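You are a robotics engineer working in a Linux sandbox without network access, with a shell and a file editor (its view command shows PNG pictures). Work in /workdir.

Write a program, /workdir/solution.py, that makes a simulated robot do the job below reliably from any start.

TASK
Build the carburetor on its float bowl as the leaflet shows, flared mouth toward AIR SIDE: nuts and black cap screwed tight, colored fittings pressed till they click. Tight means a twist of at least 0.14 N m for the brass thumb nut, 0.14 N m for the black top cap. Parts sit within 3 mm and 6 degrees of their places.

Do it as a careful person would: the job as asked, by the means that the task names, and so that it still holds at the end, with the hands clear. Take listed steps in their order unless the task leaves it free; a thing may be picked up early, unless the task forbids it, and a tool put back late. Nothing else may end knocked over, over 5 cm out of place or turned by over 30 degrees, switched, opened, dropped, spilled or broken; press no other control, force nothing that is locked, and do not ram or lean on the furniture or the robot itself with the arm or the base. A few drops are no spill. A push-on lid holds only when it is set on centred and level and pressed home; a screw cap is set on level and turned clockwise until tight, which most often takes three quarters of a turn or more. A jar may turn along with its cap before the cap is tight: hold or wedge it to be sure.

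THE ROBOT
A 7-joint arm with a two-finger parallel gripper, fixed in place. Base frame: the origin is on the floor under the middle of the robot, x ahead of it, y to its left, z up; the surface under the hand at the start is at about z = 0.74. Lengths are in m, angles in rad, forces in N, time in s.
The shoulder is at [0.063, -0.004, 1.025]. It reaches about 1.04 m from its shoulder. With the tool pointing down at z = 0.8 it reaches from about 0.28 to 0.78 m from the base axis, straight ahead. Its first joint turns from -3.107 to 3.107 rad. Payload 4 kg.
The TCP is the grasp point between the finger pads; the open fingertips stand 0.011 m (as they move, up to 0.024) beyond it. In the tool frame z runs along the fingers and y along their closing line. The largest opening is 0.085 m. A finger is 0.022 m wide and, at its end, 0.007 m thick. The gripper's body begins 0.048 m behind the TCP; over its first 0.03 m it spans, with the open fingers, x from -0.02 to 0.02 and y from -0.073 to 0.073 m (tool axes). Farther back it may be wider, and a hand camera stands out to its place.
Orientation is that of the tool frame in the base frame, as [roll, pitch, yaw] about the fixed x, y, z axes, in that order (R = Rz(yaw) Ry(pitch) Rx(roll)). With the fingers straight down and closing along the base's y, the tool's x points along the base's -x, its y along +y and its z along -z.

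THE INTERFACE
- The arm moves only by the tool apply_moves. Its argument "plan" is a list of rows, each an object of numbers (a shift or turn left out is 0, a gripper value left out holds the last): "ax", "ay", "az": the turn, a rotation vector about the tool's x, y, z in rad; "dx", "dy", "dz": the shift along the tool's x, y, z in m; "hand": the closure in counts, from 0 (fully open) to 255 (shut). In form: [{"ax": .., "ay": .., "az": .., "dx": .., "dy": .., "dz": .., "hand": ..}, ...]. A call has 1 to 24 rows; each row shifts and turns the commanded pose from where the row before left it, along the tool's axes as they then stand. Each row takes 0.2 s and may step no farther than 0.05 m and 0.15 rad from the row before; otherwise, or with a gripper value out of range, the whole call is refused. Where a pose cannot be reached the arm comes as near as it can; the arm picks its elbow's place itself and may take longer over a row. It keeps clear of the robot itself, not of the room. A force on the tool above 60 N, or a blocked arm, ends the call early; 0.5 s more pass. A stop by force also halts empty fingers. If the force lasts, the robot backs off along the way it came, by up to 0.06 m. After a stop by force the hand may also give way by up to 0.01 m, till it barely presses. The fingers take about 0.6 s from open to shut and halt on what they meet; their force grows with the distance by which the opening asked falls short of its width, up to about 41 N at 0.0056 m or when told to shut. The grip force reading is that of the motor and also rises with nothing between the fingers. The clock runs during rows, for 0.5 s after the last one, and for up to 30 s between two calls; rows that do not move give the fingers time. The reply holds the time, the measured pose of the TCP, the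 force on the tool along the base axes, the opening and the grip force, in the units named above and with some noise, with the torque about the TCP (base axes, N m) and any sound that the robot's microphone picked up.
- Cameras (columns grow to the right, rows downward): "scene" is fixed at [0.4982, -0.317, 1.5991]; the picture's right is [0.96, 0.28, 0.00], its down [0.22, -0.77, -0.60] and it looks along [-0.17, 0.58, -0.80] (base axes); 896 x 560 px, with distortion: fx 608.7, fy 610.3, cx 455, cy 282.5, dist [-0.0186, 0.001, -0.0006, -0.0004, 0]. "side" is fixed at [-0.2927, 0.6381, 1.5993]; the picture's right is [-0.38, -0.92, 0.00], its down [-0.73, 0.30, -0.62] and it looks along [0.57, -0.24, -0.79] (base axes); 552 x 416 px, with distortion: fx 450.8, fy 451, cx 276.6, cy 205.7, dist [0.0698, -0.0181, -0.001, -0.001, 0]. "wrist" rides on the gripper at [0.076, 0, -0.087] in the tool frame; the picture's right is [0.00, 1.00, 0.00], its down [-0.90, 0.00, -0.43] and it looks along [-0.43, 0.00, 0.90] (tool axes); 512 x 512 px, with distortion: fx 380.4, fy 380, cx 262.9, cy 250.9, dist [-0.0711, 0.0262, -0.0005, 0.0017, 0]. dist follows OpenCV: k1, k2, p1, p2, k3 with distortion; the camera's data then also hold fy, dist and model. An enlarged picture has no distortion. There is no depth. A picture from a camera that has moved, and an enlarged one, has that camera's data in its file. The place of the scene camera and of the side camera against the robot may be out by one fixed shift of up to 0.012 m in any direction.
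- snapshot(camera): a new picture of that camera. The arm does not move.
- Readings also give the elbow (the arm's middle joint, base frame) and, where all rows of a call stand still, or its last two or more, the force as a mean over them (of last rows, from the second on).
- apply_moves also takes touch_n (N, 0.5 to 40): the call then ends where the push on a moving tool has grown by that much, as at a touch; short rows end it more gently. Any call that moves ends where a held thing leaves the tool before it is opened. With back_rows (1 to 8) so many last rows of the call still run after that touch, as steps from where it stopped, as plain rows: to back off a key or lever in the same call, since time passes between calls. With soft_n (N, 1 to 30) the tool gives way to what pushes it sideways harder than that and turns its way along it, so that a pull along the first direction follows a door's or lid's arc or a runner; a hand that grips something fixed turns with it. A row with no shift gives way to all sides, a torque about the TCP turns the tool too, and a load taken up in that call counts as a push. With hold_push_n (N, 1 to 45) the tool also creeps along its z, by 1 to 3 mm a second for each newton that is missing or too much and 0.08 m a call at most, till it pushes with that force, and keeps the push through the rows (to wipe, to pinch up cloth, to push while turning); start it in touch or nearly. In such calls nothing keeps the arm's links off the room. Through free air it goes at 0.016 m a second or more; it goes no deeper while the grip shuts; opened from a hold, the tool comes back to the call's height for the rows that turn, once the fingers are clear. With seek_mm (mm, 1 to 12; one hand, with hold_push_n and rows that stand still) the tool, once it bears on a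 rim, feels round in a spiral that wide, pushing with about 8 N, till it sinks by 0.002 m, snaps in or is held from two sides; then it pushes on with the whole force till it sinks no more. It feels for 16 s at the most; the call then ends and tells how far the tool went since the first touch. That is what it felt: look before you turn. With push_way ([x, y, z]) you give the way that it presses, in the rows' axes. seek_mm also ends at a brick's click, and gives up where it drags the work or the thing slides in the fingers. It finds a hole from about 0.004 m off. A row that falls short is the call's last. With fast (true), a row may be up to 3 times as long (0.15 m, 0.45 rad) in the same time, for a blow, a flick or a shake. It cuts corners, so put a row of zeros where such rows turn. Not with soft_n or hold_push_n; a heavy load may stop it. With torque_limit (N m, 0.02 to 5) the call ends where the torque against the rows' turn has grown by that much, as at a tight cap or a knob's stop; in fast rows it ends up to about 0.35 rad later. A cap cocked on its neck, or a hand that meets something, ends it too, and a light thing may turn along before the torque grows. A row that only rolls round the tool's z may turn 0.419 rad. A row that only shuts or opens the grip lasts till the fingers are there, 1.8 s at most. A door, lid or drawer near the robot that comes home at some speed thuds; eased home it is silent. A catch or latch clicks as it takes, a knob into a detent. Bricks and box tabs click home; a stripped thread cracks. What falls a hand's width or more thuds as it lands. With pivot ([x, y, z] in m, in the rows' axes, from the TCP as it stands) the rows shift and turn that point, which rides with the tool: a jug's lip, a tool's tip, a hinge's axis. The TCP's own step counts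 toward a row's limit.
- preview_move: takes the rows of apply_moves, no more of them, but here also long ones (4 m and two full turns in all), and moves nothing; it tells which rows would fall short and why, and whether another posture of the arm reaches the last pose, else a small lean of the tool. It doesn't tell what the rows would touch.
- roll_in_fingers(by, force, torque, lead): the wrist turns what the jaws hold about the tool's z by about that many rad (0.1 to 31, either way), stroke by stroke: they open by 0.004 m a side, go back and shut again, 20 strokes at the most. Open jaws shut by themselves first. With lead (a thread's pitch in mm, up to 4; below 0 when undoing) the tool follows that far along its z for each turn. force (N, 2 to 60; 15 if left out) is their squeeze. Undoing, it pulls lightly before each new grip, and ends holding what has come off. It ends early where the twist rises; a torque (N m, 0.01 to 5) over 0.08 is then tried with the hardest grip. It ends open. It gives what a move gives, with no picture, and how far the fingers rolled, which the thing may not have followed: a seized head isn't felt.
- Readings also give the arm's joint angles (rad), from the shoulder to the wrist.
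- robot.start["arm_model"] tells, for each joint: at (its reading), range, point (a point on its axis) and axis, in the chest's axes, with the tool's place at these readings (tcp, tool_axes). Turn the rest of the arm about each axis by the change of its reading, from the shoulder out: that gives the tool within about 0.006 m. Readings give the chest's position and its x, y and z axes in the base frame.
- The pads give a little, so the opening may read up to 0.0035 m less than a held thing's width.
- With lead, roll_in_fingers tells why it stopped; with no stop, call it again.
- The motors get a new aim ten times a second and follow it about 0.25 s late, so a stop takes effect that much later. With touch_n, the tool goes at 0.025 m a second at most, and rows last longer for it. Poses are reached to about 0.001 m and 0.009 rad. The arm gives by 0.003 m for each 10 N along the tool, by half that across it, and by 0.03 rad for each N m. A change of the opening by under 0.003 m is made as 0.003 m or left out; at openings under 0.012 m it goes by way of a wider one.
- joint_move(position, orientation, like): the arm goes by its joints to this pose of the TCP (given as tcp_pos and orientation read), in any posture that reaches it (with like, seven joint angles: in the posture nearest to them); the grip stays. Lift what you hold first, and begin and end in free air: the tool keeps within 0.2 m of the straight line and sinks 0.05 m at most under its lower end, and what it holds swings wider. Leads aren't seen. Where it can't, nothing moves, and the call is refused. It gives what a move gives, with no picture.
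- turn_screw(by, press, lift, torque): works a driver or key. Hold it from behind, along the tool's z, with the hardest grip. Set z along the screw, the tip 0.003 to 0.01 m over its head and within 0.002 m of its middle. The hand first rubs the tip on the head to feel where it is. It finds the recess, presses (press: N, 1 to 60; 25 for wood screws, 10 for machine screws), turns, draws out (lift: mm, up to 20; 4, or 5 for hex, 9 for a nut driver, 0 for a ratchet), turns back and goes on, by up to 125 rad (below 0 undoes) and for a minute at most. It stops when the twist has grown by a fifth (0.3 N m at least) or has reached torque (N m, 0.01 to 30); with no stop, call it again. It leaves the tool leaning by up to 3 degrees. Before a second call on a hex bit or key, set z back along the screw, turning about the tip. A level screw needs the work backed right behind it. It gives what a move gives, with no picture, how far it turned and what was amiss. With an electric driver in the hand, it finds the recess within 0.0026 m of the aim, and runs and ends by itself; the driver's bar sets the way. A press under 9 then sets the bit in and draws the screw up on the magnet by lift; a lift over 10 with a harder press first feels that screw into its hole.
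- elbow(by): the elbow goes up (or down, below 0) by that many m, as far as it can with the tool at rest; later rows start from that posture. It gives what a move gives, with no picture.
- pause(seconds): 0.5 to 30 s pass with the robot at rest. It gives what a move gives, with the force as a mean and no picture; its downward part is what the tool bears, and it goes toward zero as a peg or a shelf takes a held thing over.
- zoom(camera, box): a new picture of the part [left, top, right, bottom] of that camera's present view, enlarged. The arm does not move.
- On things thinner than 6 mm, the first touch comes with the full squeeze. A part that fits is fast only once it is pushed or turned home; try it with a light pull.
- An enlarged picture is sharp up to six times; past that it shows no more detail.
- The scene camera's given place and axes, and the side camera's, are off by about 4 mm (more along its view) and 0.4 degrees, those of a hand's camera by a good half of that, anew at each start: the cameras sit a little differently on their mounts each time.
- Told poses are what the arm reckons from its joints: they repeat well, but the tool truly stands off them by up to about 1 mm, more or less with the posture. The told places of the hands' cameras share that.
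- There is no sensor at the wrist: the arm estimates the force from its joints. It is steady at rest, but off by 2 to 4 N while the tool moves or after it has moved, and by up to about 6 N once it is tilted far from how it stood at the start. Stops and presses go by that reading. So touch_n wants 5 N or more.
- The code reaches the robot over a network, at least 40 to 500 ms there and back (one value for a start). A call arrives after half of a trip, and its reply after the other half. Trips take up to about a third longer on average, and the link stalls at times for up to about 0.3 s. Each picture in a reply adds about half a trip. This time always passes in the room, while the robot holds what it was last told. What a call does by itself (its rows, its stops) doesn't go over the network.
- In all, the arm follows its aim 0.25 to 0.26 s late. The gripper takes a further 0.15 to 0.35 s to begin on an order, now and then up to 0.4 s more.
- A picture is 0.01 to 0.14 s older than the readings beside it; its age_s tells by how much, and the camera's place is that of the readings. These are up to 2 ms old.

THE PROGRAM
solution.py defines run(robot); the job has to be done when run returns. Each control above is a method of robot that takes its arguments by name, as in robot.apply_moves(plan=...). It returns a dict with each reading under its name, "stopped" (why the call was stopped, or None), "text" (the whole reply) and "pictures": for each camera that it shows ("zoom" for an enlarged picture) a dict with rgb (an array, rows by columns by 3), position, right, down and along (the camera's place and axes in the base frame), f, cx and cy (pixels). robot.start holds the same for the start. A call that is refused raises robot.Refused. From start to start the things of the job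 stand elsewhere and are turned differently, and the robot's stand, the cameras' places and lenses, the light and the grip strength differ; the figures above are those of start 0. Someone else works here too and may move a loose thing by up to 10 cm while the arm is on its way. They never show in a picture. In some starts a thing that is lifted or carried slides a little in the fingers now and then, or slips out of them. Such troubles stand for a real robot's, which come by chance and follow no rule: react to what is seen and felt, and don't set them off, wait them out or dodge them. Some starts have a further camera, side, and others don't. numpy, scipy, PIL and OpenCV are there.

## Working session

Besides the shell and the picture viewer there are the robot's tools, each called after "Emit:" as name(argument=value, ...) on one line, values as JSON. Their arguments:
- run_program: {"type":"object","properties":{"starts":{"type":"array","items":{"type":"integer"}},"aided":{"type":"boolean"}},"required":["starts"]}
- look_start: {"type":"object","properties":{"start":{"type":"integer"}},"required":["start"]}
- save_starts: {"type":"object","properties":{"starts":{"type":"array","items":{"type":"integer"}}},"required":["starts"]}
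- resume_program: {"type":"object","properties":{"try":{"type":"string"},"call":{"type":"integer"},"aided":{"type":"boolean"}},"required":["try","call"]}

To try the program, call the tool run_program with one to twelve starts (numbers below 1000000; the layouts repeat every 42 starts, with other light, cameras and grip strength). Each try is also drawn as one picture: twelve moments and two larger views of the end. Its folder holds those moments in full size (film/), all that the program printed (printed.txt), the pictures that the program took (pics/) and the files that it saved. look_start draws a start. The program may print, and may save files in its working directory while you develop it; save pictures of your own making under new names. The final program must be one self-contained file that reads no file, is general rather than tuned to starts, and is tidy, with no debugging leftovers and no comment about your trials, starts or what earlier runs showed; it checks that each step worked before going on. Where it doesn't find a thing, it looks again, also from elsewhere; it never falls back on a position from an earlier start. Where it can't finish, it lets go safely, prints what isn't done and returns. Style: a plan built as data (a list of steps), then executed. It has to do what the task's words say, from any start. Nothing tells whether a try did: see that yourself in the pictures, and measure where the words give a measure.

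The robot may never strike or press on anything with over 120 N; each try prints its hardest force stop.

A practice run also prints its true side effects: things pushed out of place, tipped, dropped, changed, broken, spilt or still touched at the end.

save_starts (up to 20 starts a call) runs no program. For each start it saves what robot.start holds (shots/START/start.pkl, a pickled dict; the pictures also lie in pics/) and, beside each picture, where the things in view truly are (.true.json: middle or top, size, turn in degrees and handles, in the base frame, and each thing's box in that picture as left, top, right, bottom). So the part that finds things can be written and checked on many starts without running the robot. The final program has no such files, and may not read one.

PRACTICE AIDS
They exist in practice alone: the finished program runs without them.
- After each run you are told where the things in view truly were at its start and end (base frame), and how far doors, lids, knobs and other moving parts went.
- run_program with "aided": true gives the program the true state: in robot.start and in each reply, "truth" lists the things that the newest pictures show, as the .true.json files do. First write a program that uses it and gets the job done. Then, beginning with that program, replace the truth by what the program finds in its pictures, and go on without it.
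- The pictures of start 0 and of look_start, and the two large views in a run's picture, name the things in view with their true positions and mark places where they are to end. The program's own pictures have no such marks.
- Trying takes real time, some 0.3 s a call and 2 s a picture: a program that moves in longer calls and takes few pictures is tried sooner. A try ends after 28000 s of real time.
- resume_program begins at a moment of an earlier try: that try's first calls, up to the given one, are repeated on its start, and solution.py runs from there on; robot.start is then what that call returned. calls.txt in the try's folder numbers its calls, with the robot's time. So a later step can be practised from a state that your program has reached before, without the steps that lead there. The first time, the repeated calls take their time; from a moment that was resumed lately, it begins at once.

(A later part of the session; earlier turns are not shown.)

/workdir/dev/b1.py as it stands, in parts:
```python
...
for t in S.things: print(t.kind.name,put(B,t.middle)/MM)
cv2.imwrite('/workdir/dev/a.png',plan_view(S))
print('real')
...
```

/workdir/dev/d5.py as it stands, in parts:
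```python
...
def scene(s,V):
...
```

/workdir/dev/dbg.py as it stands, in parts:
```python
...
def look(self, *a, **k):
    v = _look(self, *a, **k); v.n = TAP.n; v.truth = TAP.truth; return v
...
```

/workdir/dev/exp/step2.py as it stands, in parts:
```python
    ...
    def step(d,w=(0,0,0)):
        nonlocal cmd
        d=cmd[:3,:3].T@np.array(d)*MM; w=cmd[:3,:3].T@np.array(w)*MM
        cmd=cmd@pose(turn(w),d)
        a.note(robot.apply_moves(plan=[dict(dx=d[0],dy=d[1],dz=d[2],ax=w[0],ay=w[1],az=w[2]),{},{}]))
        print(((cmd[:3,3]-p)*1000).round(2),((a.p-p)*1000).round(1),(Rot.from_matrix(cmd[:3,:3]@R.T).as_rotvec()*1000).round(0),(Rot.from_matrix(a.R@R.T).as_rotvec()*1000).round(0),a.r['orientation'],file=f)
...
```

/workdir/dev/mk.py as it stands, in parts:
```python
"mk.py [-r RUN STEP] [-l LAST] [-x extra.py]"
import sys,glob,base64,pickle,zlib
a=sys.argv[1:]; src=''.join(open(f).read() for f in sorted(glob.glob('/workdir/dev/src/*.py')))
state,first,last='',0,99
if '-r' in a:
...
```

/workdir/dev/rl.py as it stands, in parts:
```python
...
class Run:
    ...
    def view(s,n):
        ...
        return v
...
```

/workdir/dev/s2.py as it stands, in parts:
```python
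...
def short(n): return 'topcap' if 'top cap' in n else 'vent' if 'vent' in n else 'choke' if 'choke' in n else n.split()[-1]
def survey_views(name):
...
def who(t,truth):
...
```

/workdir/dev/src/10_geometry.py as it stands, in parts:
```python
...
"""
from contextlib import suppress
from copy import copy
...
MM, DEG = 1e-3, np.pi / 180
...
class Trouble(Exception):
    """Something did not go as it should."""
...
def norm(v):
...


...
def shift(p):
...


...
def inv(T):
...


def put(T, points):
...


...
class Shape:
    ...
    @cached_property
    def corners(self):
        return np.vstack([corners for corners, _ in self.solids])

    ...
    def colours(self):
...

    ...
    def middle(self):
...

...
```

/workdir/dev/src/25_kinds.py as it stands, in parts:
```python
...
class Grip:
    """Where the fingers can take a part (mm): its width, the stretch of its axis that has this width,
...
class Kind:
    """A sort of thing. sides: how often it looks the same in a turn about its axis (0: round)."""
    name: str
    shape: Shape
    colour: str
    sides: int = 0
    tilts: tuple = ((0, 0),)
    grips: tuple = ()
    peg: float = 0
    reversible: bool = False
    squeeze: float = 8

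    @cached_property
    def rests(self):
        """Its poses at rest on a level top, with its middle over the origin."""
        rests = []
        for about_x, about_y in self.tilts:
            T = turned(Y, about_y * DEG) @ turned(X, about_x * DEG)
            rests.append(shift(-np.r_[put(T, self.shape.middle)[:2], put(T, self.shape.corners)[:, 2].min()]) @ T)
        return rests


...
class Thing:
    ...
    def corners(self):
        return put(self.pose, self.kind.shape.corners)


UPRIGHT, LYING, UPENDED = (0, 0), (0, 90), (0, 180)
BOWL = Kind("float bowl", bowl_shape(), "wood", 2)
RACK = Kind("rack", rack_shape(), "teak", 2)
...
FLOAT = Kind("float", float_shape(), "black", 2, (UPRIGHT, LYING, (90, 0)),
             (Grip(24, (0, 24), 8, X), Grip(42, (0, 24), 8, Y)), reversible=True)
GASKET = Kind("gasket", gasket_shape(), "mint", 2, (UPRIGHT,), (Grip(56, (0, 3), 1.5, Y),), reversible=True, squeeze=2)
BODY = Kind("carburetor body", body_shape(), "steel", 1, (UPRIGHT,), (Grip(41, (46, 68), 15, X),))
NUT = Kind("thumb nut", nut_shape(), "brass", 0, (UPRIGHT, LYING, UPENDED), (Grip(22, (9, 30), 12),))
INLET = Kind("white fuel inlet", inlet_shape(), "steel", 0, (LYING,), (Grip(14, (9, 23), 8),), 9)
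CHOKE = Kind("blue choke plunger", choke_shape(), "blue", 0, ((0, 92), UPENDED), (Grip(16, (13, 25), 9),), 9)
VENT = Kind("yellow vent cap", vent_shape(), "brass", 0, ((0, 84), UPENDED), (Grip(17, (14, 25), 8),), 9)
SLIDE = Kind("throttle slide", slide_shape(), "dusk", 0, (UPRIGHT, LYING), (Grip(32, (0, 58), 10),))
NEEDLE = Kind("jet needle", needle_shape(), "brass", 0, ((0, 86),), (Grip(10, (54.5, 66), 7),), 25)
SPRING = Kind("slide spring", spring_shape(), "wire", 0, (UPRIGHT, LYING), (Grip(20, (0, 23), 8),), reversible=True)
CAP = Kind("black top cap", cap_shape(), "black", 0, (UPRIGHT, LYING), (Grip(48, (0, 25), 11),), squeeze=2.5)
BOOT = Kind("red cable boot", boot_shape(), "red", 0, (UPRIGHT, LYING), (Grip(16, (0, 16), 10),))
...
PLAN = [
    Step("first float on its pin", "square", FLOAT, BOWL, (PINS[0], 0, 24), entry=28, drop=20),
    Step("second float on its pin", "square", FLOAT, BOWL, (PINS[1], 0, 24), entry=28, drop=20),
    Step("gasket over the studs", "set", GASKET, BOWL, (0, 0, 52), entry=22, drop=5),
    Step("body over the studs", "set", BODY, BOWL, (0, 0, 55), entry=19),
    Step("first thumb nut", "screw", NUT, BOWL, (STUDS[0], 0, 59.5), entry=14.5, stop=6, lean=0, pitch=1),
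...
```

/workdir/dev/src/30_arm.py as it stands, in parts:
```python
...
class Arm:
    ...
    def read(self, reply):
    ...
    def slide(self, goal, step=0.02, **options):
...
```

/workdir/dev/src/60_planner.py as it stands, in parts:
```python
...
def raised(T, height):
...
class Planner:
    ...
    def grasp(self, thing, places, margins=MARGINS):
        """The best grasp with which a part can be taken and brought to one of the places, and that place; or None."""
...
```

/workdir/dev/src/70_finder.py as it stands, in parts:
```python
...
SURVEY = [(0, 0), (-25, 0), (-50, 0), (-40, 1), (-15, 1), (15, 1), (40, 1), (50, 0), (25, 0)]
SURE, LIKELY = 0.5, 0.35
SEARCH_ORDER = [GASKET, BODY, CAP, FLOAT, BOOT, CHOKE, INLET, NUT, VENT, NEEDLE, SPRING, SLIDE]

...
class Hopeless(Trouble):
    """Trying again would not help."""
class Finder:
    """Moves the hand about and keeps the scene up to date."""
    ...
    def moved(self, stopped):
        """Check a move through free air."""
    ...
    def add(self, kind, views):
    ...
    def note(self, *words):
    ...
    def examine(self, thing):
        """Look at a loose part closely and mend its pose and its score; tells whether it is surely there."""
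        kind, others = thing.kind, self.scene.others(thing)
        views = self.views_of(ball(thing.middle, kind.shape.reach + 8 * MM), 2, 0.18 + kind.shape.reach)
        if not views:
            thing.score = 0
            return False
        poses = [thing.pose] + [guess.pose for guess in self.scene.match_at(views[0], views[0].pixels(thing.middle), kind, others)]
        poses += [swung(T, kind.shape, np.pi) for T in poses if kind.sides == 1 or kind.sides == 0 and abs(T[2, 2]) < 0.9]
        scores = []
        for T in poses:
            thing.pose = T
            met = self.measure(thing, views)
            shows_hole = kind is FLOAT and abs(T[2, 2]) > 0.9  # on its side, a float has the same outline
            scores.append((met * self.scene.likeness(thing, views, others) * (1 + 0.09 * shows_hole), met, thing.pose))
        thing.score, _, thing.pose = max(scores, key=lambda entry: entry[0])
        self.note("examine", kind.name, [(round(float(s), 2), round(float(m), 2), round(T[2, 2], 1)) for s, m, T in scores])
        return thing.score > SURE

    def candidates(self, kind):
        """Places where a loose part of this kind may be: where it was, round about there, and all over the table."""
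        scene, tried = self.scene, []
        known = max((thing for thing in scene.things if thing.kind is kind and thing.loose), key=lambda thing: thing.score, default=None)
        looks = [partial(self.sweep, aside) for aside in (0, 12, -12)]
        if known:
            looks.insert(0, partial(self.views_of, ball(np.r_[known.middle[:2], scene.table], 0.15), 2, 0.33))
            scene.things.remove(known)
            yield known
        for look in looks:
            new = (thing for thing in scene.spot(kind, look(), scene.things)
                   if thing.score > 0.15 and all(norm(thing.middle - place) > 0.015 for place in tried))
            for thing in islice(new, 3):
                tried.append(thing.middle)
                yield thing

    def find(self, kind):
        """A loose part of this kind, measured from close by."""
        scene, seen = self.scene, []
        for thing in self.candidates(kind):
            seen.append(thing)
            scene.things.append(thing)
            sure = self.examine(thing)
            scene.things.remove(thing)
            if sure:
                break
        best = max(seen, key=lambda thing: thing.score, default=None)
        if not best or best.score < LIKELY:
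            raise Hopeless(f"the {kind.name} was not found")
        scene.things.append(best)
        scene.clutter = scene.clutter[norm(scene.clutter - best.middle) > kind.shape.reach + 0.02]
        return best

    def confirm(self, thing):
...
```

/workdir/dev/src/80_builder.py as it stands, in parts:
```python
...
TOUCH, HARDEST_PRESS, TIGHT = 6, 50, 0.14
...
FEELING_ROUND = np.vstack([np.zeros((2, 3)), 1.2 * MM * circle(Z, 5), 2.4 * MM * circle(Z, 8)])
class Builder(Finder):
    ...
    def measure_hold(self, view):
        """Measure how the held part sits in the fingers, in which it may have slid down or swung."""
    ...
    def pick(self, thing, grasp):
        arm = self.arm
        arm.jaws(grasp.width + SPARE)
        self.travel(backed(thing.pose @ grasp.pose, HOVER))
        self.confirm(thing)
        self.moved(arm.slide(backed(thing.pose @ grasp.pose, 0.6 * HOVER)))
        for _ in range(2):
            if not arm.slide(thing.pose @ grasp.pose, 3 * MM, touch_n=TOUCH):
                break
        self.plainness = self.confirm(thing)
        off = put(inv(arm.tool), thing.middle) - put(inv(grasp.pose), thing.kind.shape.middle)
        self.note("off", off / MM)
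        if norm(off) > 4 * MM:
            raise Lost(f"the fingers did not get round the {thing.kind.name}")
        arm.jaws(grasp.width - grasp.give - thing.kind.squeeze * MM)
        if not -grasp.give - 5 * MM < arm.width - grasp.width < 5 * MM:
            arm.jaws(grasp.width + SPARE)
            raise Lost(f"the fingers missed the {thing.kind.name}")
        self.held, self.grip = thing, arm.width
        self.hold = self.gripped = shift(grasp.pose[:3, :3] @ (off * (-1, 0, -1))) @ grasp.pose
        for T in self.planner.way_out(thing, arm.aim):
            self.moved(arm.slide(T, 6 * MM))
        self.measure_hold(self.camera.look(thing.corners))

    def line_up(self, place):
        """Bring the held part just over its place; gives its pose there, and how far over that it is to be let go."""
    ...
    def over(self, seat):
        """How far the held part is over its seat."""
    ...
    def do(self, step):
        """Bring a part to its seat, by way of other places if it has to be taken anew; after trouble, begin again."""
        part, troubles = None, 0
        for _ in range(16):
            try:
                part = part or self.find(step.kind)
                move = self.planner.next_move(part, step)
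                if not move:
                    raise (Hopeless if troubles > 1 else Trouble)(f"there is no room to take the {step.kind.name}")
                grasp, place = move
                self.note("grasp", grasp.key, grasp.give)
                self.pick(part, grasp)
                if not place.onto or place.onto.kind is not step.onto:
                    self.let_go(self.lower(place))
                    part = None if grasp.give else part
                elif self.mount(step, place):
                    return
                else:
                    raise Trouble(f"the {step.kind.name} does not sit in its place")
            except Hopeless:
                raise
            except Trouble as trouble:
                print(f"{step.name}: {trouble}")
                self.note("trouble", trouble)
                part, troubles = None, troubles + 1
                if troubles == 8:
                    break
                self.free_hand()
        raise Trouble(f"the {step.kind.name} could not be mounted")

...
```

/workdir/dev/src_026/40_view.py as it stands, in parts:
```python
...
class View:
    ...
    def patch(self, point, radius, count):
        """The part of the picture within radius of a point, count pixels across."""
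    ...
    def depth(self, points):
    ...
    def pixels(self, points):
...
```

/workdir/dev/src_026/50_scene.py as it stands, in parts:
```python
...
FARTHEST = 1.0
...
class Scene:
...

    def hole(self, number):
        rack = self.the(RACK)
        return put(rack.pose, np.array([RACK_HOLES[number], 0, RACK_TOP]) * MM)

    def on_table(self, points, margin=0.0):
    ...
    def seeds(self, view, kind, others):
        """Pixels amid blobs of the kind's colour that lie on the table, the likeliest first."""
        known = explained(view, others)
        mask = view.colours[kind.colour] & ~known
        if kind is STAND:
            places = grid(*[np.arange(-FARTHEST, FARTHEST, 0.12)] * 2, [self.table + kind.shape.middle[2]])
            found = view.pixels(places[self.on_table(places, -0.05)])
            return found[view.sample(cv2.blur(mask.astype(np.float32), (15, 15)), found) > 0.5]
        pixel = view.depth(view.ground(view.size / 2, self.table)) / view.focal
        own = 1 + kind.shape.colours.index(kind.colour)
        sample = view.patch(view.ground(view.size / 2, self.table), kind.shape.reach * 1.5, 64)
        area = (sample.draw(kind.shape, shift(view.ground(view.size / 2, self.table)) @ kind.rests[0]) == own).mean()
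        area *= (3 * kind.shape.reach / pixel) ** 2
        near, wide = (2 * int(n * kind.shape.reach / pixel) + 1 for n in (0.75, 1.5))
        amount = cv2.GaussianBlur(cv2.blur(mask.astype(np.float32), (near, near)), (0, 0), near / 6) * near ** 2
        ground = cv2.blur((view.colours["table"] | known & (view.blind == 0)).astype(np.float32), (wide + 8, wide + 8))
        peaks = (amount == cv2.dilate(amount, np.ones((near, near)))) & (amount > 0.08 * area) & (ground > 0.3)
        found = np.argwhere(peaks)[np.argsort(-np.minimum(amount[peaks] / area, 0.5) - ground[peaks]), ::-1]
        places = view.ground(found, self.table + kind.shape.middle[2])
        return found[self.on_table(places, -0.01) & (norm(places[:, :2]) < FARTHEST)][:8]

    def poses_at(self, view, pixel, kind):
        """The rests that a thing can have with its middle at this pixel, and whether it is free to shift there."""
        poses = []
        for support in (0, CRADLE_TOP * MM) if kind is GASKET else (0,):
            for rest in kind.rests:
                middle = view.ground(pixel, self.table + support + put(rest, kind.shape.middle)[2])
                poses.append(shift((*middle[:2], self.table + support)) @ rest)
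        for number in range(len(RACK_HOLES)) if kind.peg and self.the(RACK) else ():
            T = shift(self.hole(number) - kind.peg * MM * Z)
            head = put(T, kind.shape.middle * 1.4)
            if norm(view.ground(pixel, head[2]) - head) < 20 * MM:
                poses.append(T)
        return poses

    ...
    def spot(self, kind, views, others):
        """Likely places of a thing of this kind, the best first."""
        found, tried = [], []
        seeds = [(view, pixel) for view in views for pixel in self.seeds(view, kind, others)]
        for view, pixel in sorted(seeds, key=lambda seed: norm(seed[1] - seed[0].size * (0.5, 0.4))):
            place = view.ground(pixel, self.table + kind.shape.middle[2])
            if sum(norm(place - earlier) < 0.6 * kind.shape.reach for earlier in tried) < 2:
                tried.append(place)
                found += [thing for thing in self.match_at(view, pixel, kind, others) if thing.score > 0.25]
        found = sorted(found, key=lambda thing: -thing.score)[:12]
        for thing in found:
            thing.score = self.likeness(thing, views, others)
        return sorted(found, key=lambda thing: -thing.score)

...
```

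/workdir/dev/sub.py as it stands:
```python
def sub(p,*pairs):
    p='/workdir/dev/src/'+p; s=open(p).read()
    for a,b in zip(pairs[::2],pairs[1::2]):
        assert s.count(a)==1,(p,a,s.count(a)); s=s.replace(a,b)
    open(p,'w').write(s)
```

```bash
cd /workdir; sed -n '/^== 13/,$p' runs/030_start26/log.txt | sed -n '61,112p' | grep -v "err\|^# hold" | cut -c1-120; echo; sed -n '/^== 13/,$p' runs/030_start15/log.txt | sed -n '/onto/,$p' | grep -v "^# hold" | cut -c1-150 | head -70
```

```text
  912 apply {'n': 1} z=178.3 F=[-1.2 -0.2 -0.9] tz=-0.080 w=16.0 g=40  
  913 apply {'touch_n': 6, 'n': 6} z=175.1 F=[-0.4  0.2  0.8] tz=-0.140 w=16.0 g=41 stopped in row 6: TOUCH 
# over 9.21
  914 apply {'touch_n': 12, 'n': 3} z=175.0 F=[-0.4 -2.6  6.7] tz=-0.090 w=16.0 g=40  
# over 9.24
  915 apply {'n': 1} z=172.8 F=[ 0.5 -2.8 -1.5] tz=-0.240 w=16.0 g=40  
  917 apply {'n': 1} z=174.0 F=[ 0.8 -4.8 -3.1] tz=-0.350 w=16.0 g=40  
  918 apply {'touch_n': 6, 'n': 2} z=174.0 F=[-0.2 -5.4  0.8] tz=-0.380 w=16.0 g=41  
# over 8.18
  919 apply {'touch_n': 12, 'n': 1} z=173.8 F=[-0.2 -5.3  0.7] tz=-0.370 w=16.0 g=40  
# over 7.98
  920 apply {'n': 1} z=174.2 F=[ 1.  -4.4 -4.3] tz=-0.370 w=16.0 g=41  
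  922 apply {'n': 1} z=176.8 F=[-0.4 -0.5  0.3] tz=-0.150 w=16.0 g=40  
  923 apply {'n': 1} z=179.6 F=[1.2 0.6 0. ] tz=-0.540 w=16.0 g=40  
  924 apply {'touch_n': 6, 'n': 4} z=176.6 F=[ 0.2 -0.5  1.7] tz=-0.300 w=16.0 g=41 stopped in row 4: TOUCH 
# over 10.67
  925 apply {'touch_n': 12, 'n': 4} z=176.2 F=[-0.5 -1.9  9.7] tz=-0.460 w=16.0 g=41  
# over 10.42
  926 apply {'n': 1} z=176.2 F=[ 0.5 -1.2  4.5] tz=-0.400 w=16.0 g=40  
  928 apply {'n': 1} z=175.9 F=[ 1.1 -0.1  3.5] tz=-0.160 w=16.0 g=40  
  929 apply {'n': 1} z=175.7 F=[ 2.5 -0.3  4.4] tz=-0.200 w=16.0 g=40  
  930 apply {'touch_n': 6, 'n': 4} z=175.2 F=[ 1.6 -2.1  2.9] tz=-0.230 w=16.0 g=40 stopped in row 4: TOUCH 
# over 9.49
  931 apply {'touch_n': 12, 'n': 3} z=175.3 F=[ 3.3 -1.1  7.6] tz=-0.560 w=16.0 g=41  
# over 9.38
  932 apply {'n': 1} z=175.3 F=[ 3.1 -2.   3.9] tz=-0.550 w=16.0 g=41  
  934 apply {'n': 1} z=175.5 F=[ 3.2 -1.4  2.2] tz=-0.550 w=16.0 g=40  
  935 apply {'n': 1} z=175.7 F=[ 2.4 -0.8  2. ] tz=-0.530 w=16.0 g=40  
  936 apply {'touch_n': 6, 'n': 3} z=175.3 F=[0.8 1.7 2.6] tz=-0.470 w=16.0 g=40 stopped in row 3: TOUCH 
# over 9.36
  937 apply {'touch_n': 12, 'n': 3} z=175.3 F=[-0.1 -0.8  7. ] tz=-0.400 w=16.0 g=40  
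# over 9.26
  938 apply {'n': 1} z=175.3 F=[ 1.1 -0.5  2.1] tz=-0.380 w=16.0 g=41  
  940 apply {'n': 1} z=175.3 F=[ 1.2 -2.4  1.7] tz=-0.230 w=16.0 g=40  
  941 apply {'n': 1} z=175.6 F=[-0.9 -1.1  0.7] tz=-0.240 w=16.0 g=40  
  942 apply {'touch_n': 6, 'n': 3} z=174.8 F=[-0.2  0.3 -0.3] tz=-0.260 w=16.0 g=41 stopped in row 3: TOUCH 
# over 9.06
  943 apply {'touch_n': 12, 'n': 3} z=174.9 F=[-5.8 -2.1  6.2] tz=-0.420 w=16.0 g=41  
# over 8.99
  944 apply {'n': 1} z=175.2 F=[-3.7 -0.5  1.1] tz=-0.290 w=16.0 g=41  

# onto 0.65 [-0.4 -0.3 -0. ]
  1024 apply {'n': 3} z=183.7 F=[1.  2.1 0.2] tz=-0.300 w=16.0 g=28  
#   err [-0.6 -0.6 -1.2] tilt 1/1 
# onto 0.81 [ 0.1 -0.2  0. ]
  1026 apply {'n': 1} z=182.3 F=[ 0.1  1.8 -1.5] tz=-0.180 w=16.0 g=28  
  1027 apply {'touch_n': 6, 'n': 7} z=176.3 F=[-0.8  1.   3.5] tz=-0.140 w=16.0 g=28  
# over 8.09
  1028 apply {'touch_n': 12, 'n': 1} z=176.1 F=[-0.8  0.7  3.4] tz=-0.140 w=16.0 g=27  
# over 7.94
  1029 apply {'n': 1} z=177.0 F=[-0.4  3.1 -0.8] tz=-0.290 w=16.0 g=28  
#   err [-0.9 -0.4 -1.2] tilt 1/1 
  1031 apply {'n': 1} z=177.2 F=[-0.8  3.2 -0.5] tz=-0.280 w=16.0 g=27  
  1032 apply {'touch_n': 6, 'n': 3} z=175.6 F=[-1.5  2.   4. ] tz=-0.250 w=16.0 g=28  
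# over 7.55
  1033 apply {'touch_n': 12, 'n': 1} z=175.5 F=[-1.7  1.8  4.1] tz=-0.230 w=16.0 g=28  
# over 7.45
  1034 apply {'n': 1} z=176.3 F=[-0.4  1.8 -0.9] tz=-0.160 w=16.0 g=28  
#   err [-1.4  0.1 -0.7] tilt 1/1 
  1036 apply {'n': 1} z=176.7 F=[-0.1  2.1 -0.4] tz=-0.210 w=16.0 g=28  
  1037 apply {'n': 1} z=177.9 F=[ 0.6  2.7 -1.7] tz=-0.330 w=16.0 g=28  
  1038 apply {'touch_n': 6, 'n': 4} z=177.4 F=[ 0.1  2.2 -0.1] tz=-0.220 w=16.0 g=27 stopped in row 4: TOUCH 
# over 9.25
  1039 apply {'touch_n': 12, 'n': 4} z=176.6 F=[1.  1.4 5. ] tz=-0.030 w=16.0 g=28  
# over 8.44
  1040 apply {'n': 1} z=176.7 F=[2.8 1.  0.1] tz=-0.030 w=16.0 g=27  
#   err [-1.  -0.6 -1.5] tilt 1/1 
  1042 apply {'n': 1} z=176.8 F=[0.8 0.7 0.5] tz=-0.200 w=16.0 g=28  
  1043 apply {'n': 1} z=176.9 F=[ 1.   2.1 -0.5] tz=-0.160 w=16.0 g=27  
  1044 apply {'touch_n': 6, 'n': 3} z=175.8 F=[2.5 1.5 4.3] tz=-0.110 w=16.0 g=27  
# over 7.53
  1045 apply {'touch_n': 12, 'n': 1} z=175.6 F=[2.3 1.5 4.4] tz=-0.110 w=16.0 g=28  
# over 7.31
  1046 apply {'n': 1} z=175.1 F=[ 2.6  1.7 -3.8] tz=-0.330 w=16.0 g=27  
#   err [-1.3 -0.6 -1. ] tilt 1/1 
  1048 apply {'n': 1} z=177.6 F=[-1.   2.5  2.6] tz=-0.360 w=16.0 g=28  
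  1049 apply {'n': 1} z=178.7 F=[-0.2  1.3 -0.9] tz=-0.150 w=16.0 g=27  
  1050 apply {'touch_n': 6, 'n': 4} z=175.5 F=[0.1 1.2 1.5] tz=-0.050 w=16.0 g=28  
# over 7.30
  1051 apply {'touch_n': 12, 'n': 1} z=174.0 F=[1.6 1.  0.1] tz=-0.120 w=16.0 g=28  
# over 5.76
  1052 apply {'n': 1, 'hand': 183} z=174.0 F=[-0.2  2.6  0.2] tz=-0.260 w=24.1 g=0  
  1053 apply {'n': 6} z=196.0 F=[-0.3  2.8 -1.1] tz=-0.280 w=24.1 g=0  
  1054 apply {'n': 1, 'hand': 255} z=196.3 F=[ 0.2  2.1 -0.8] tz=-0.170 w=0.0 g=30  
  1055 joint {} z=194.6 F=[ 0.5  2.1 -1.6] tz=-0.270 w=0.0 g=30  
  1056 joint {} z=215.2 F=[-0.6  0.   0.7] tz=-0.080 w=0.0 g=30  
  1057 joint {} z=214.2 F=[-0.6 -0.1  0.5] tz=0.070 w=0.0 g=30  
  1058 apply {'touch_n': 6, 'n': 13} z=201.6 F=[-0.6 -0.3  1.6] tz=-0.030 w=0.0 g=30 stopped in row 13: TOUCH 
# pressed [0.  0.2 1.6] [-0.6 -0.3  1.6] []
  1059 apply {'n': 1} z=200.3 F=[-1.8 -2.1  4.9] tz=-0.040 w=0.0 g=28  {'heard': 'snap'}
# pressed [-0.1 -0.4  0.3] [-1.8 -2.1  4.9] ['snap']
  1060 apply {'n': 5} z=245.3 F=[-0.4  0.9  0.2] tz=-0.120 w=0.0 g=30  
# check 0.89 [ 0.2 -0.8  0.3  0.7 -0.7 -0. ]
# truth red cable boot [ 1. -0.] z [149, 176] tilt 0
  1062 apply {'n': 5} z=289.9 F=[-0.8 -1.   0.1] tz=-0.050 w=0.0 g=30  
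  1063 joint {} z=329.7 F=[-0.8 -0.1  0.9] tz=-0.020 w=0.0 g=30  
cpu 110 calls 1063 wall 2282 {'apply_moves': array([ 731., 1428.,    0.]), 'joint_move': array([164., 404.,   0.]), 'snapshot': array([11., 10., 11.])
```

```bash
cd /workdir; python3 - <<'EOF'
import sys; sys.path.insert(0,'dev')
from sub import sub
sub('80_builder.py','''        arm = self.arm
        seat, height = self.line_up(place)
        for aside in FEELING_ROUND:
            self.moved(arm.slide(shift(aside) @ raised(seat @ self.hold, self.over(seat))) if aside.any() else None)
            for push in (TOUCH, 2 * TOUCH):
                arm.slide(shift(aside) @ raised(seat @ self.hold, height or -2 * MM), 1.5 * MM, touch_n=push)
                self.moved(None)
                self.note("over", self.over(seat) / MM)
                if self.over(seat) < max(height, place.stop) + 2.5 * MM:
                    return seat
            self.moved(arm.slide(raised(arm.aim, 4 * MM)))
            self.measure_hold(self.camera.look(self.held.corners))
            self.moved(arm.slide(raised(seat @ self.hold, self.over(seat))))
        raise Trouble(f"the {self.held.kind.name} does not go into its place")
''','''        arm = self.arm
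        seat, height = self.line_up(place)
        for tried, aside in enumerate(FEELING_ROUND):
            def tool(over):
                return shift(aside) @ raised(seat @ self.hold, over)

            if tried:
                self.moved(arm.slide(raised(arm.tool, 5 * MM)))
                self.measure_hold(self.camera.look(self.held.corners))
                self.moved(arm.slide(tool(self.over(seat))))
            for push, aim in ((TOUCH, height or -2 * MM), (2 * TOUCH, height - 7 * MM)):
                arm.slide(tool(aim), 1.5 * MM, touch_n=push)
                self.moved(None)
                self.note("over", self.over(seat) / MM)
                if self.over(seat) < max(height, place.stop) + 2.5 * MM:
                    if push > TOUCH:
                        arm.slide(tool(max(self.over(seat), height)))
                    return seat
        raise Trouble(f"the {self.held.kind.name} does not go into its place")
''',
'''        part, troubles = None, 0
        for _ in range(16):
            try:
                part = part or self.find(step.kind)
''','''        troubles = 0
        for _ in range(16):
            try:
                part = self.find(step.kind)
''','''                    part = None if grasp.give else part
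''','','''                part, troubles = None, troubles + 1
''','''                troubles += 1
''')
sub('70_finder.py','''SURE, LIKELY = 0.5, 0.35
SEARCH_ORDER = [GASKET, BODY, CAP, FLOAT, BOOT, CHOKE, INLET, NUT, VENT, NEEDLE, SPRING, SLIDE]''',
'''LIKELY = 0.35
SEARCH_ORDER = [GASKET, BODY, FLOAT, VENT, NUT, CAP, BOOT, CHOKE, INLET, NEEDLE, SPRING, SLIDE]''',
'''        """Look at a loose part closely and mend its pose and its score; tells whether it is surely there."""''',
'''        """Look at a loose part closely and mend its pose and its score."""''',
'''            thing.score = 0
            return False
''','''            thing.score = 0
            return
''','''        return thing.score > SURE
''','',
'''        for look in looks:
            new = (thing for thing in scene.spot(kind, look(), scene.things)
                   if thing.score > 0.15 and all(norm(thing.middle - place) > 0.015 for place in tried))
            for thing in islice(new, 3):
                tried.append(thing.middle)
                yield thing
''','''        for look in looks:
            views = look()
            for others in (scene.things, [thing for thing in scene.things if not thing.loose]):
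                new = (thing for thing in scene.spot(kind, views, others)
                       if thing.score > 0.3 and all(norm(thing.middle - place) > 0.015 for place in tried))
                for thing in islice(new, 2):
                    tried.append(thing.middle)
                    yield thing
''','''        scene, seen = self.scene, []
        for thing in self.candidates(kind):
            seen.append(thing)
            scene.things.append(thing)
            sure = self.examine(thing)
            scene.things.remove(thing)
            if sure:
                break
        best = max(seen, key=lambda thing: thing.score, default=None)
        if not best or best.score < LIKELY:
            raise Hopeless(f"the {kind.name} was not found")
        scene.things.append(best)
        scene.clutter = scene.clutter[norm(scene.clutter - best.middle) > kind.shape.reach + 0.02]
        return best
''','''        scene, seen = self.scene, []
        for thing in self.candidates(kind):
            seen.append(thing)
            with scene.supposing(thing):
                self.examine(thing)
            if thing.score > kind.sure:
                break
        best = max(seen, key=lambda thing: thing.score, default=None)
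        if not best or best.score < LIKELY:
            raise Hopeless(f"the {kind.name} was not found")
        scene.enter(best)
        scene.clutter = scene.clutter[norm((scene.clutter - best.middle)[:, :2]) > kind.shape.reach + 0.015]
        return best
''')
sub('50_scene.py','''    def hole(self, number):''','''    def enter(self, thing):
        """Add a thing, in place of any loose one that was thought to be there."""
        self.things = [other for other in self.things if not other.loose or norm((other.middle - thing.middle)[:2]) > 12 * MM] + [thing]

    @contextmanager
    def supposing(self, thing):
        things = self.things
        self.enter(thing)
        try:
            yield
        finally:
            self.things = things

    def hole(self, number):''',
'''                poses.append(shift((*middle[:2], self.table + support)) @ rest)
''','''                if not any(fixed.kind in (BOWL, RACK) and fixed.covers(middle) for fixed in self.things):
                    poses.append(shift((*middle[:2], self.table + support)) @ rest)
''')
sub('25_kinds.py' if 'def corners(self):\n        return put' in open('dev/src/25_kinds.py').read() else '20_shapes.py','''        return put(self.pose, self.kind.shape.corners)
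''','''        return put(self.pose, self.kind.shape.corners)

    def covers(self, point):
        return (abs(put(inv(self.pose), point)[:2]) < self.kind.shape.corners[:, :2].max(0)).all()
''','''    squeeze: float = 8
''','''    squeeze: float = 8
    sure: float = 0.62
''')
sub('10_geometry.py','from contextlib import suppress','from contextlib import contextmanager, suppress')
EOF
grep -h "^# examine" runs/030_*/log.txt runs/026_*/log.txt | python3 -c "
import sys,re
d={}
for l in sys.stdin:
    k=l[10:l.index('[')].strip(); v=eval(l[l.index('['):]); d.setdefault(k,[]).append(max(x[0] for x in v))
for k,v in d.items(): v=sorted(v); print(k,len(v),' '.join('%d'%(100*x) for x in v[:22]),'... med',v[len(v)//2])
"; grep -n "Kind(\"" dev/src/25_kinds.py | head -0
```

```text
float 53 0 3 9 17 22 62 66 71 72 73 74 75 75 77 77 78 78 78 78 79 79 79 ... med 0.82
gasket 23 53 55 57 57 57 59 59 59 60 60 61 61 61 62 62 63 64 64 65 65 66 68 ... med 0.61
carburetor body 27 56 56 59 60 60 61 61 61 61 61 61 61 62 63 64 64 64 64 65 65 68 69 ... med 0.63
thumb nut 77 0 1 1 2 2 2 3 4 4 4 5 6 6 6 9 12 21 22 23 25 30 33 ... med 0.79
white fuel inlet 19 66 68 69 71 72 72 72 73 74 74 74 75 76 77 80 80 81 81 84 ... med 0.74
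blue choke plunger 21 78 79 79 79 80 80 80 80 80 80 81 81 81 82 83 83 83 83 83 85 86 ... med 0.81
yellow vent cap 19 63 79 82 84 84 85 85 85 85 85 86 86 86 87 88 88 88 90 90 ... med 0.85
throttle slide 19 45 55 56 56 62 63 63 63 64 66 66 67 68 68 69 70 71 75 77 ... med 0.66
jet needle 43 0 0 0 1 3 3 3 3 5 5 5 6 6 7 7 8 10 11 11 12 33 35 ... med 0.35
slide spring 28 0 2 33 35 35 35 36 37 48 67 69 75 80 80 81 82 83 84 84 85 86 86 ... med 0.81
black top cap 18 68 68 70 74 75 75 76 77 77 77 78 78 78 79 80 82 84 84 ... med 0.77
red cable boot 29 0 0 74 77 80 81 81 82 82 82 83 83 83 84 84 84 84 84 84 85 85 85 ... med 0.84
```

```bash
cd /workdir; python3 - <<'EOF'
import sys; sys.path.insert(0,'dev')
from sub import sub
sub('70_finder.py','''        scene, seen = self.scene, []
''','''        scene, known, seen = self.scene, list(self.scene.things), []
''','''        scene.clutter = scene.clutter[norm((scene.clutter - best.middle)[:, :2]) > kind.shape.reach + 0.015]
''','''        if best not in known:
            scene.clutter = scene.clutter[norm((scene.clutter - best.middle)[:, :2]) > kind.shape.reach + 0.02]
''')
sub('25_kinds.py','''reversible=True, squeeze=2)''','''reversible=True, squeeze=2, sure=0.45)''',
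'''(Grip(41, (46, 68), 15, X),))''','''(Grip(41, (46, 68), 15, X),), sure=0.45)''',
'''(Grip(32, (0, 58), 10),))''','''(Grip(32, (0, 58), 10),), sure=0.45)''',
'''(Grip(10, (54.5, 66), 7),), 25)''','''(Grip(10, (54.5, 66), 7),), 25, sure=0.45)''')
EOF
for f in runs/030_*/log.txt runs/026_*/log.txt; do grep "^# examine \(jet\|slide spring\|thumb\)" $f | python3 -c "
import sys,re
o=[]
for l in sys.stdin:
    k=l[10:l.index('[')].strip(); v=eval(l[l.index('['):]); o.append(k.split()[-1][:2]+'%d'%(100*max(x[0] for x in v)))
print('$f'[5:16],' '.join(o))"; done
cat > dev/s4.py <<'EOF'
exec(open('/workdir/dev/s2.py').read().split("if __name__=='__main__':\n  for")[0])
for name in sys.argv[1:]:
    S,views,truth=survey_views(name); f=Finder.__new__(Finder); f.scene=S; out=[]
    for kind in SEARCH_ORDER:
        for _ in range(sum(step.kind is kind for step in PLAN)):
            t=f.add(kind,views)
            if not t or who(t,truth)!=short(kind.name): out.append((kind.name,t and who(t,truth),t and round(t.score,2)))
    print(name,out,flush=True)
EOF
cd dev; (python3 s4.py 030_start18 030_start19 030_start22 030_start12 030_start27 030_start21 030_start26 030_start16 030_start7 > o1.txt 2>&1 &  python3 s4.py 026_start10 026_start11 026_start13 026_start4 026_start1 026_start2 030_start15 030_start17 030_start20 > o2.txt 2>&1; wait; cat o1.txt o2.txt)
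```

```text
030_start12 nu82 nu84 nu80 ne66 sp67
030_start15 nu80 nu84 ne68 sp83
030_start16 nu84 nu83 ne56 sp0 sp89 sp86
030_start17 nu85 nu77 ne49 ne48 ne35 ne0 ne5 ne0 ne8 ne3 ne10 ne3 ne6 ne6 ne1 sp85
030_start18 nu83 nu82 nu25 nu30 nu22 nu21 nu2 nu4
030_start19 nu84 nu50 nu52 nu50 nu56
030_start20 nu85 nu87 nu84 ne59 sp86
030_start21 nu79 nu74 ne45 ne49 ne33 ne0 ne7 ne5 ne5 ne11 ne7 ne3 ne12 ne11 ne3 sp86
030_start22 
030_start26 nu84 nu81 ne67 sp80
030_start27 nu82 nu80 ne52 sp80 sp84
030_start7/ nu81 nu79 ne60 sp88
026_start1/ nu85 nu85 ne65 sp48
026_start10 nu79 nu79 nu0 nu80 ne64 sp33 sp2 sp69
026_start11 nu84 nu74 nu77 ne60 sp81
026_start13 nu83 nu82 ne61 sp35 sp35 sp36 sp35 sp37
026_start14 nu78 nu78 nu23 nu1 nu6 nu2 nu6 nu2
026_start2/ nu81 nu76 nu68 ne68 sp82
026_start3/ nu79 nu77 nu83 ne67 sp87
026_start4/ nu89 nu88 nu33 nu5 nu9 nu12 nu4 nu4 nu3 nu1 nu6
026_start5/ nu84 nu86 ne67 sp88
026_start6/ nu80 nu82 ne68 sp75
026_start8/ nu78 nu84 ne63 sp87
026_start9/ nu82 nu85 ne67 sp84
030_start18 []
030_start19 []
030_start22 [('throttle slide', '-', np.float64(0.72))]
030_start12 []
030_start27 []
030_start21 []
030_start26 []
030_start16 [('slide spring', '-', np.float64(0.57))]
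030_start7 []
026_start10 [('slide spring', '-', np.float64(0.76))]
026_start11 []
026_start13 [('slide spring', '-', np.float64(0.75))]
026_start4 []
026_start1 []
026_start2 []
030_start15 []
030_start17 []
030_start20 []
```

```bash
cd /workdir; cat > dev/s5.py <<'EOF'
exec(open('/workdir/dev/s2.py').read().split("if __name__=='__main__':\n  for")[0])
rows=[]
for name,want in (('030_start16',SPRING),('026_start10',SPRING),('026_start13',SPRING),('030_start22',SLIDE)):
    S,views,truth=survey_views(name); f=Finder.__new__(Finder); f.scene=S
    for kind in SEARCH_ORDER:
        if kind is want: break
        for _ in range(sum(step.kind is kind for step in PLAN)): f.add(kind,views)
    c=S.spot(want,views,S.things); print(name,[(round(float(t.score),2),who(t,truth),np.round(t.middle[:2],2).tolist()) for t in c[:6]])
    tr=[x for x in truth if short(x['name'])==short(want.name)][0]; print('  true',tr['centre'],tr['tilt'])
    row=[]
    for p in (c[0].middle,np.array(tr['centre'])):
        vs=sorted([v for v in views if v.depth(p)>0],key=lambda v:norm(v.pixels(p)-256))[:2]
        row+=[v.patch(p,.06,200).rgb for v in vs]
    rows.append(np.hstack(row))
cv2.imwrite('/workdir/dev/a.png',np.vstack(rows)[:,:,::-1])
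EOF
python3 dev/s5.py
```

```text
030_start16 [(0.57, '-', [0.36, 0.2]), (0.53, '-', [0.35, 0.3]), (0.41, '-', [0.35, 0.38]), (0.37, '-', [0.39, 0.17]), (0.37, '-', [0.29, 0.39]), (0.36, '-', [0.43, 0.13])]
  true [0.444, 0.173, 0.752] 0
026_start10 [(0.76, '-', [0.76, 0.52]), (0.74, 'spring', [0.71, 0.04]), (0.74, 'spring', [0.71, 0.04]), (0.74, 'spring', [0.71, 0.04]), (0.67, '-', [0.7, 0.64]), (0.6, '-', [0.35, 0.2])]
  true [0.709, 0.039, 0.752] 0
026_start13 [(0.75, '-', [0.76, 0.53]), (0.68, 'spring', [0.63, -0.09]), (0.66, 'spring', [0.63, -0.08]), (0.66, 'spring', [0.63, -0.08]), (0.38, '-', [0.31, 0.34]), (0.38, '-', [0.17, 0.55])]
  true [0.631, -0.084, 0.752] 0
030_start22 [(0.72, '-', [0.71, 0.65]), (0.7, '-', [0.82, 0.57]), (0.63, '-', [0.15, 0.45]), (0.51, '-', [0.81, 0.52]), (0.49, '-', [0.68, 0.6]), (0.44, '-', [0.14, 0.44])]
  true [0.932, 0.1, 0.769] 0
```

View /workdir/dev/a.png

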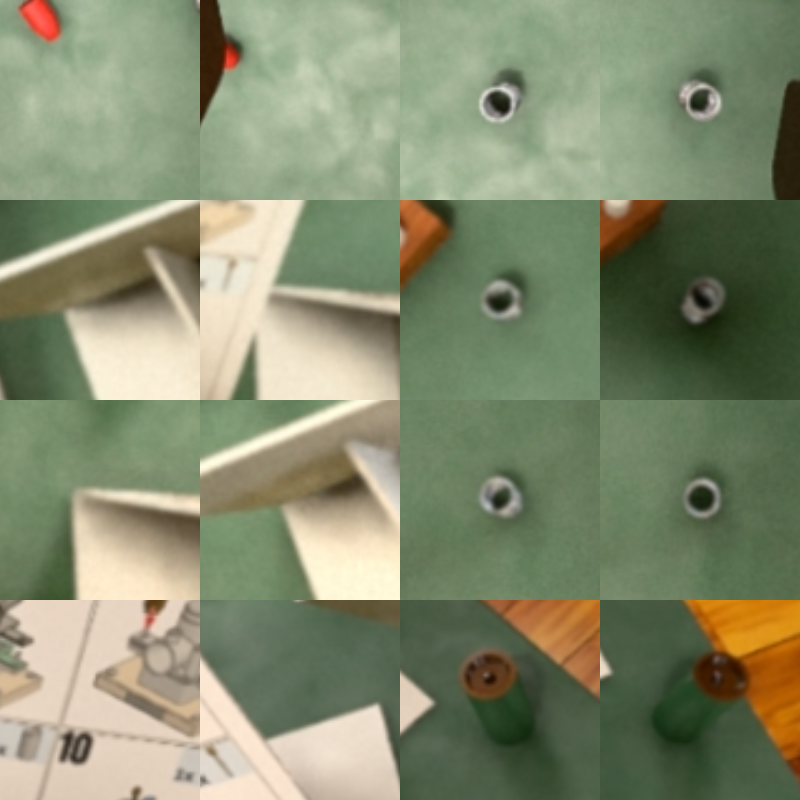

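```bash
cd /workdir; python3 - <<'EOF'
import sys; sys.path.insert(0,'dev')
from sub import sub
sub('50_scene.py','''        amount = cv2.GaussianBlur(cv2.blur(mask.astype(np.float32), (near, near)), (0, 0), near / 6) * near ** 2
        ground = cv2.blur((view.colours["table"] | known & (view.blind == 0)).astype(np.float32), (wide + 8, wide + 8))
        peaks = (amount == cv2.dilate(amount, np.ones((near, near)))) & (amount > 0.08 * area) & (ground > 0.3)
        found = np.argwhere(peaks)[np.argsort(-np.minimum(amount[peaks] / area, 0.5) - ground[peaks]), ::-1]
        places = view.ground(found, self.table + kind.shape.middle[2])
        return found[self.on_table(places, -0.01) & (norm(places[:, :2]) < FARTHEST)][:8]
''','''        ground = cv2.blur((view.colours["table"] | known & (view.blind == 0)).astype(np.float32), (wide + 8, wide + 8))
        blobs, seeds = ndimage.label(mask & ~view.colours["table"])[0], []
        apart = (blobs > 0) & (np.bincount(blobs.ravel())[blobs] < near ** 2 * 2)
        for layer in (apart, mask):
            amount = cv2.GaussianBlur(cv2.blur(layer.astype(np.float32), (near, near)), (0, 0), near / 6) * near ** 2
            peaks = (amount == cv2.dilate(amount, np.ones((near, near)))) & (amount > 0.08 * area) & (ground > 0.3)
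            found = np.argwhere(peaks)[np.argsort(-np.minimum(amount[peaks] / area, 0.5) - ground[peaks]), ::-1]
            places = view.ground(found, self.table + kind.shape.middle[2])
            found = found[self.on_table(places, -0.02) & (norm(places[:, :2]) < FARTHEST)][:6]
            seeds += [pixel for pixel in found if all(norm(pixel - other) > near / 4 for other in seeds)]
        return seeds
''','''        found = sorted(found, key=lambda thing: -thing.score)[:12]''','''        found = sorted(found, key=lambda thing: -thing.score)[:20]''')
EOF
cd dev; time (python3 s4.py $(cd ../runs; ls -d 030_*) > o1.txt 2>&1 &  python3 s4.py $(cd ../runs; ls -d 026_* | sed 's/start1$/start1\//') > o2.txt 2>&1; wait; cat o1.txt o2.txt)
```

```text
030_start12 []
030_start15 []
030_start16 []
030_start17 []
030_start18 []
030_start19 []
030_start20 []
030_start21 []
030_start22 []
030_start26 []
030_start27 []
030_start7 []
Traceback (most recent call last):
  File "/workdir/dev/s4.py", line 3, in <module>
    S,views,truth=survey_views(name); f=Finder.__new__(Finder); f.scene=S; out=[]
                  ~~~~~~~~~~~~^^^^^^
  File "<string>", line 11, in survey_views
  File "<string>", line 8, in __init__
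NotADirectoryError: [Errno 20] Not a directory: '/workdir/runs/026_start1/log.txt/fits.pkl'
real	6m54.023s
user	6m54.115s
sys	0m0.311s
```

```bash
cd /workdir; python3 dev/mk.py; python3 -c "import ast;ast.parse(open('solution.py').read())"; python3 -m pyflakes solution.py 2>/dev/null | head
```

```text
(no output)
```

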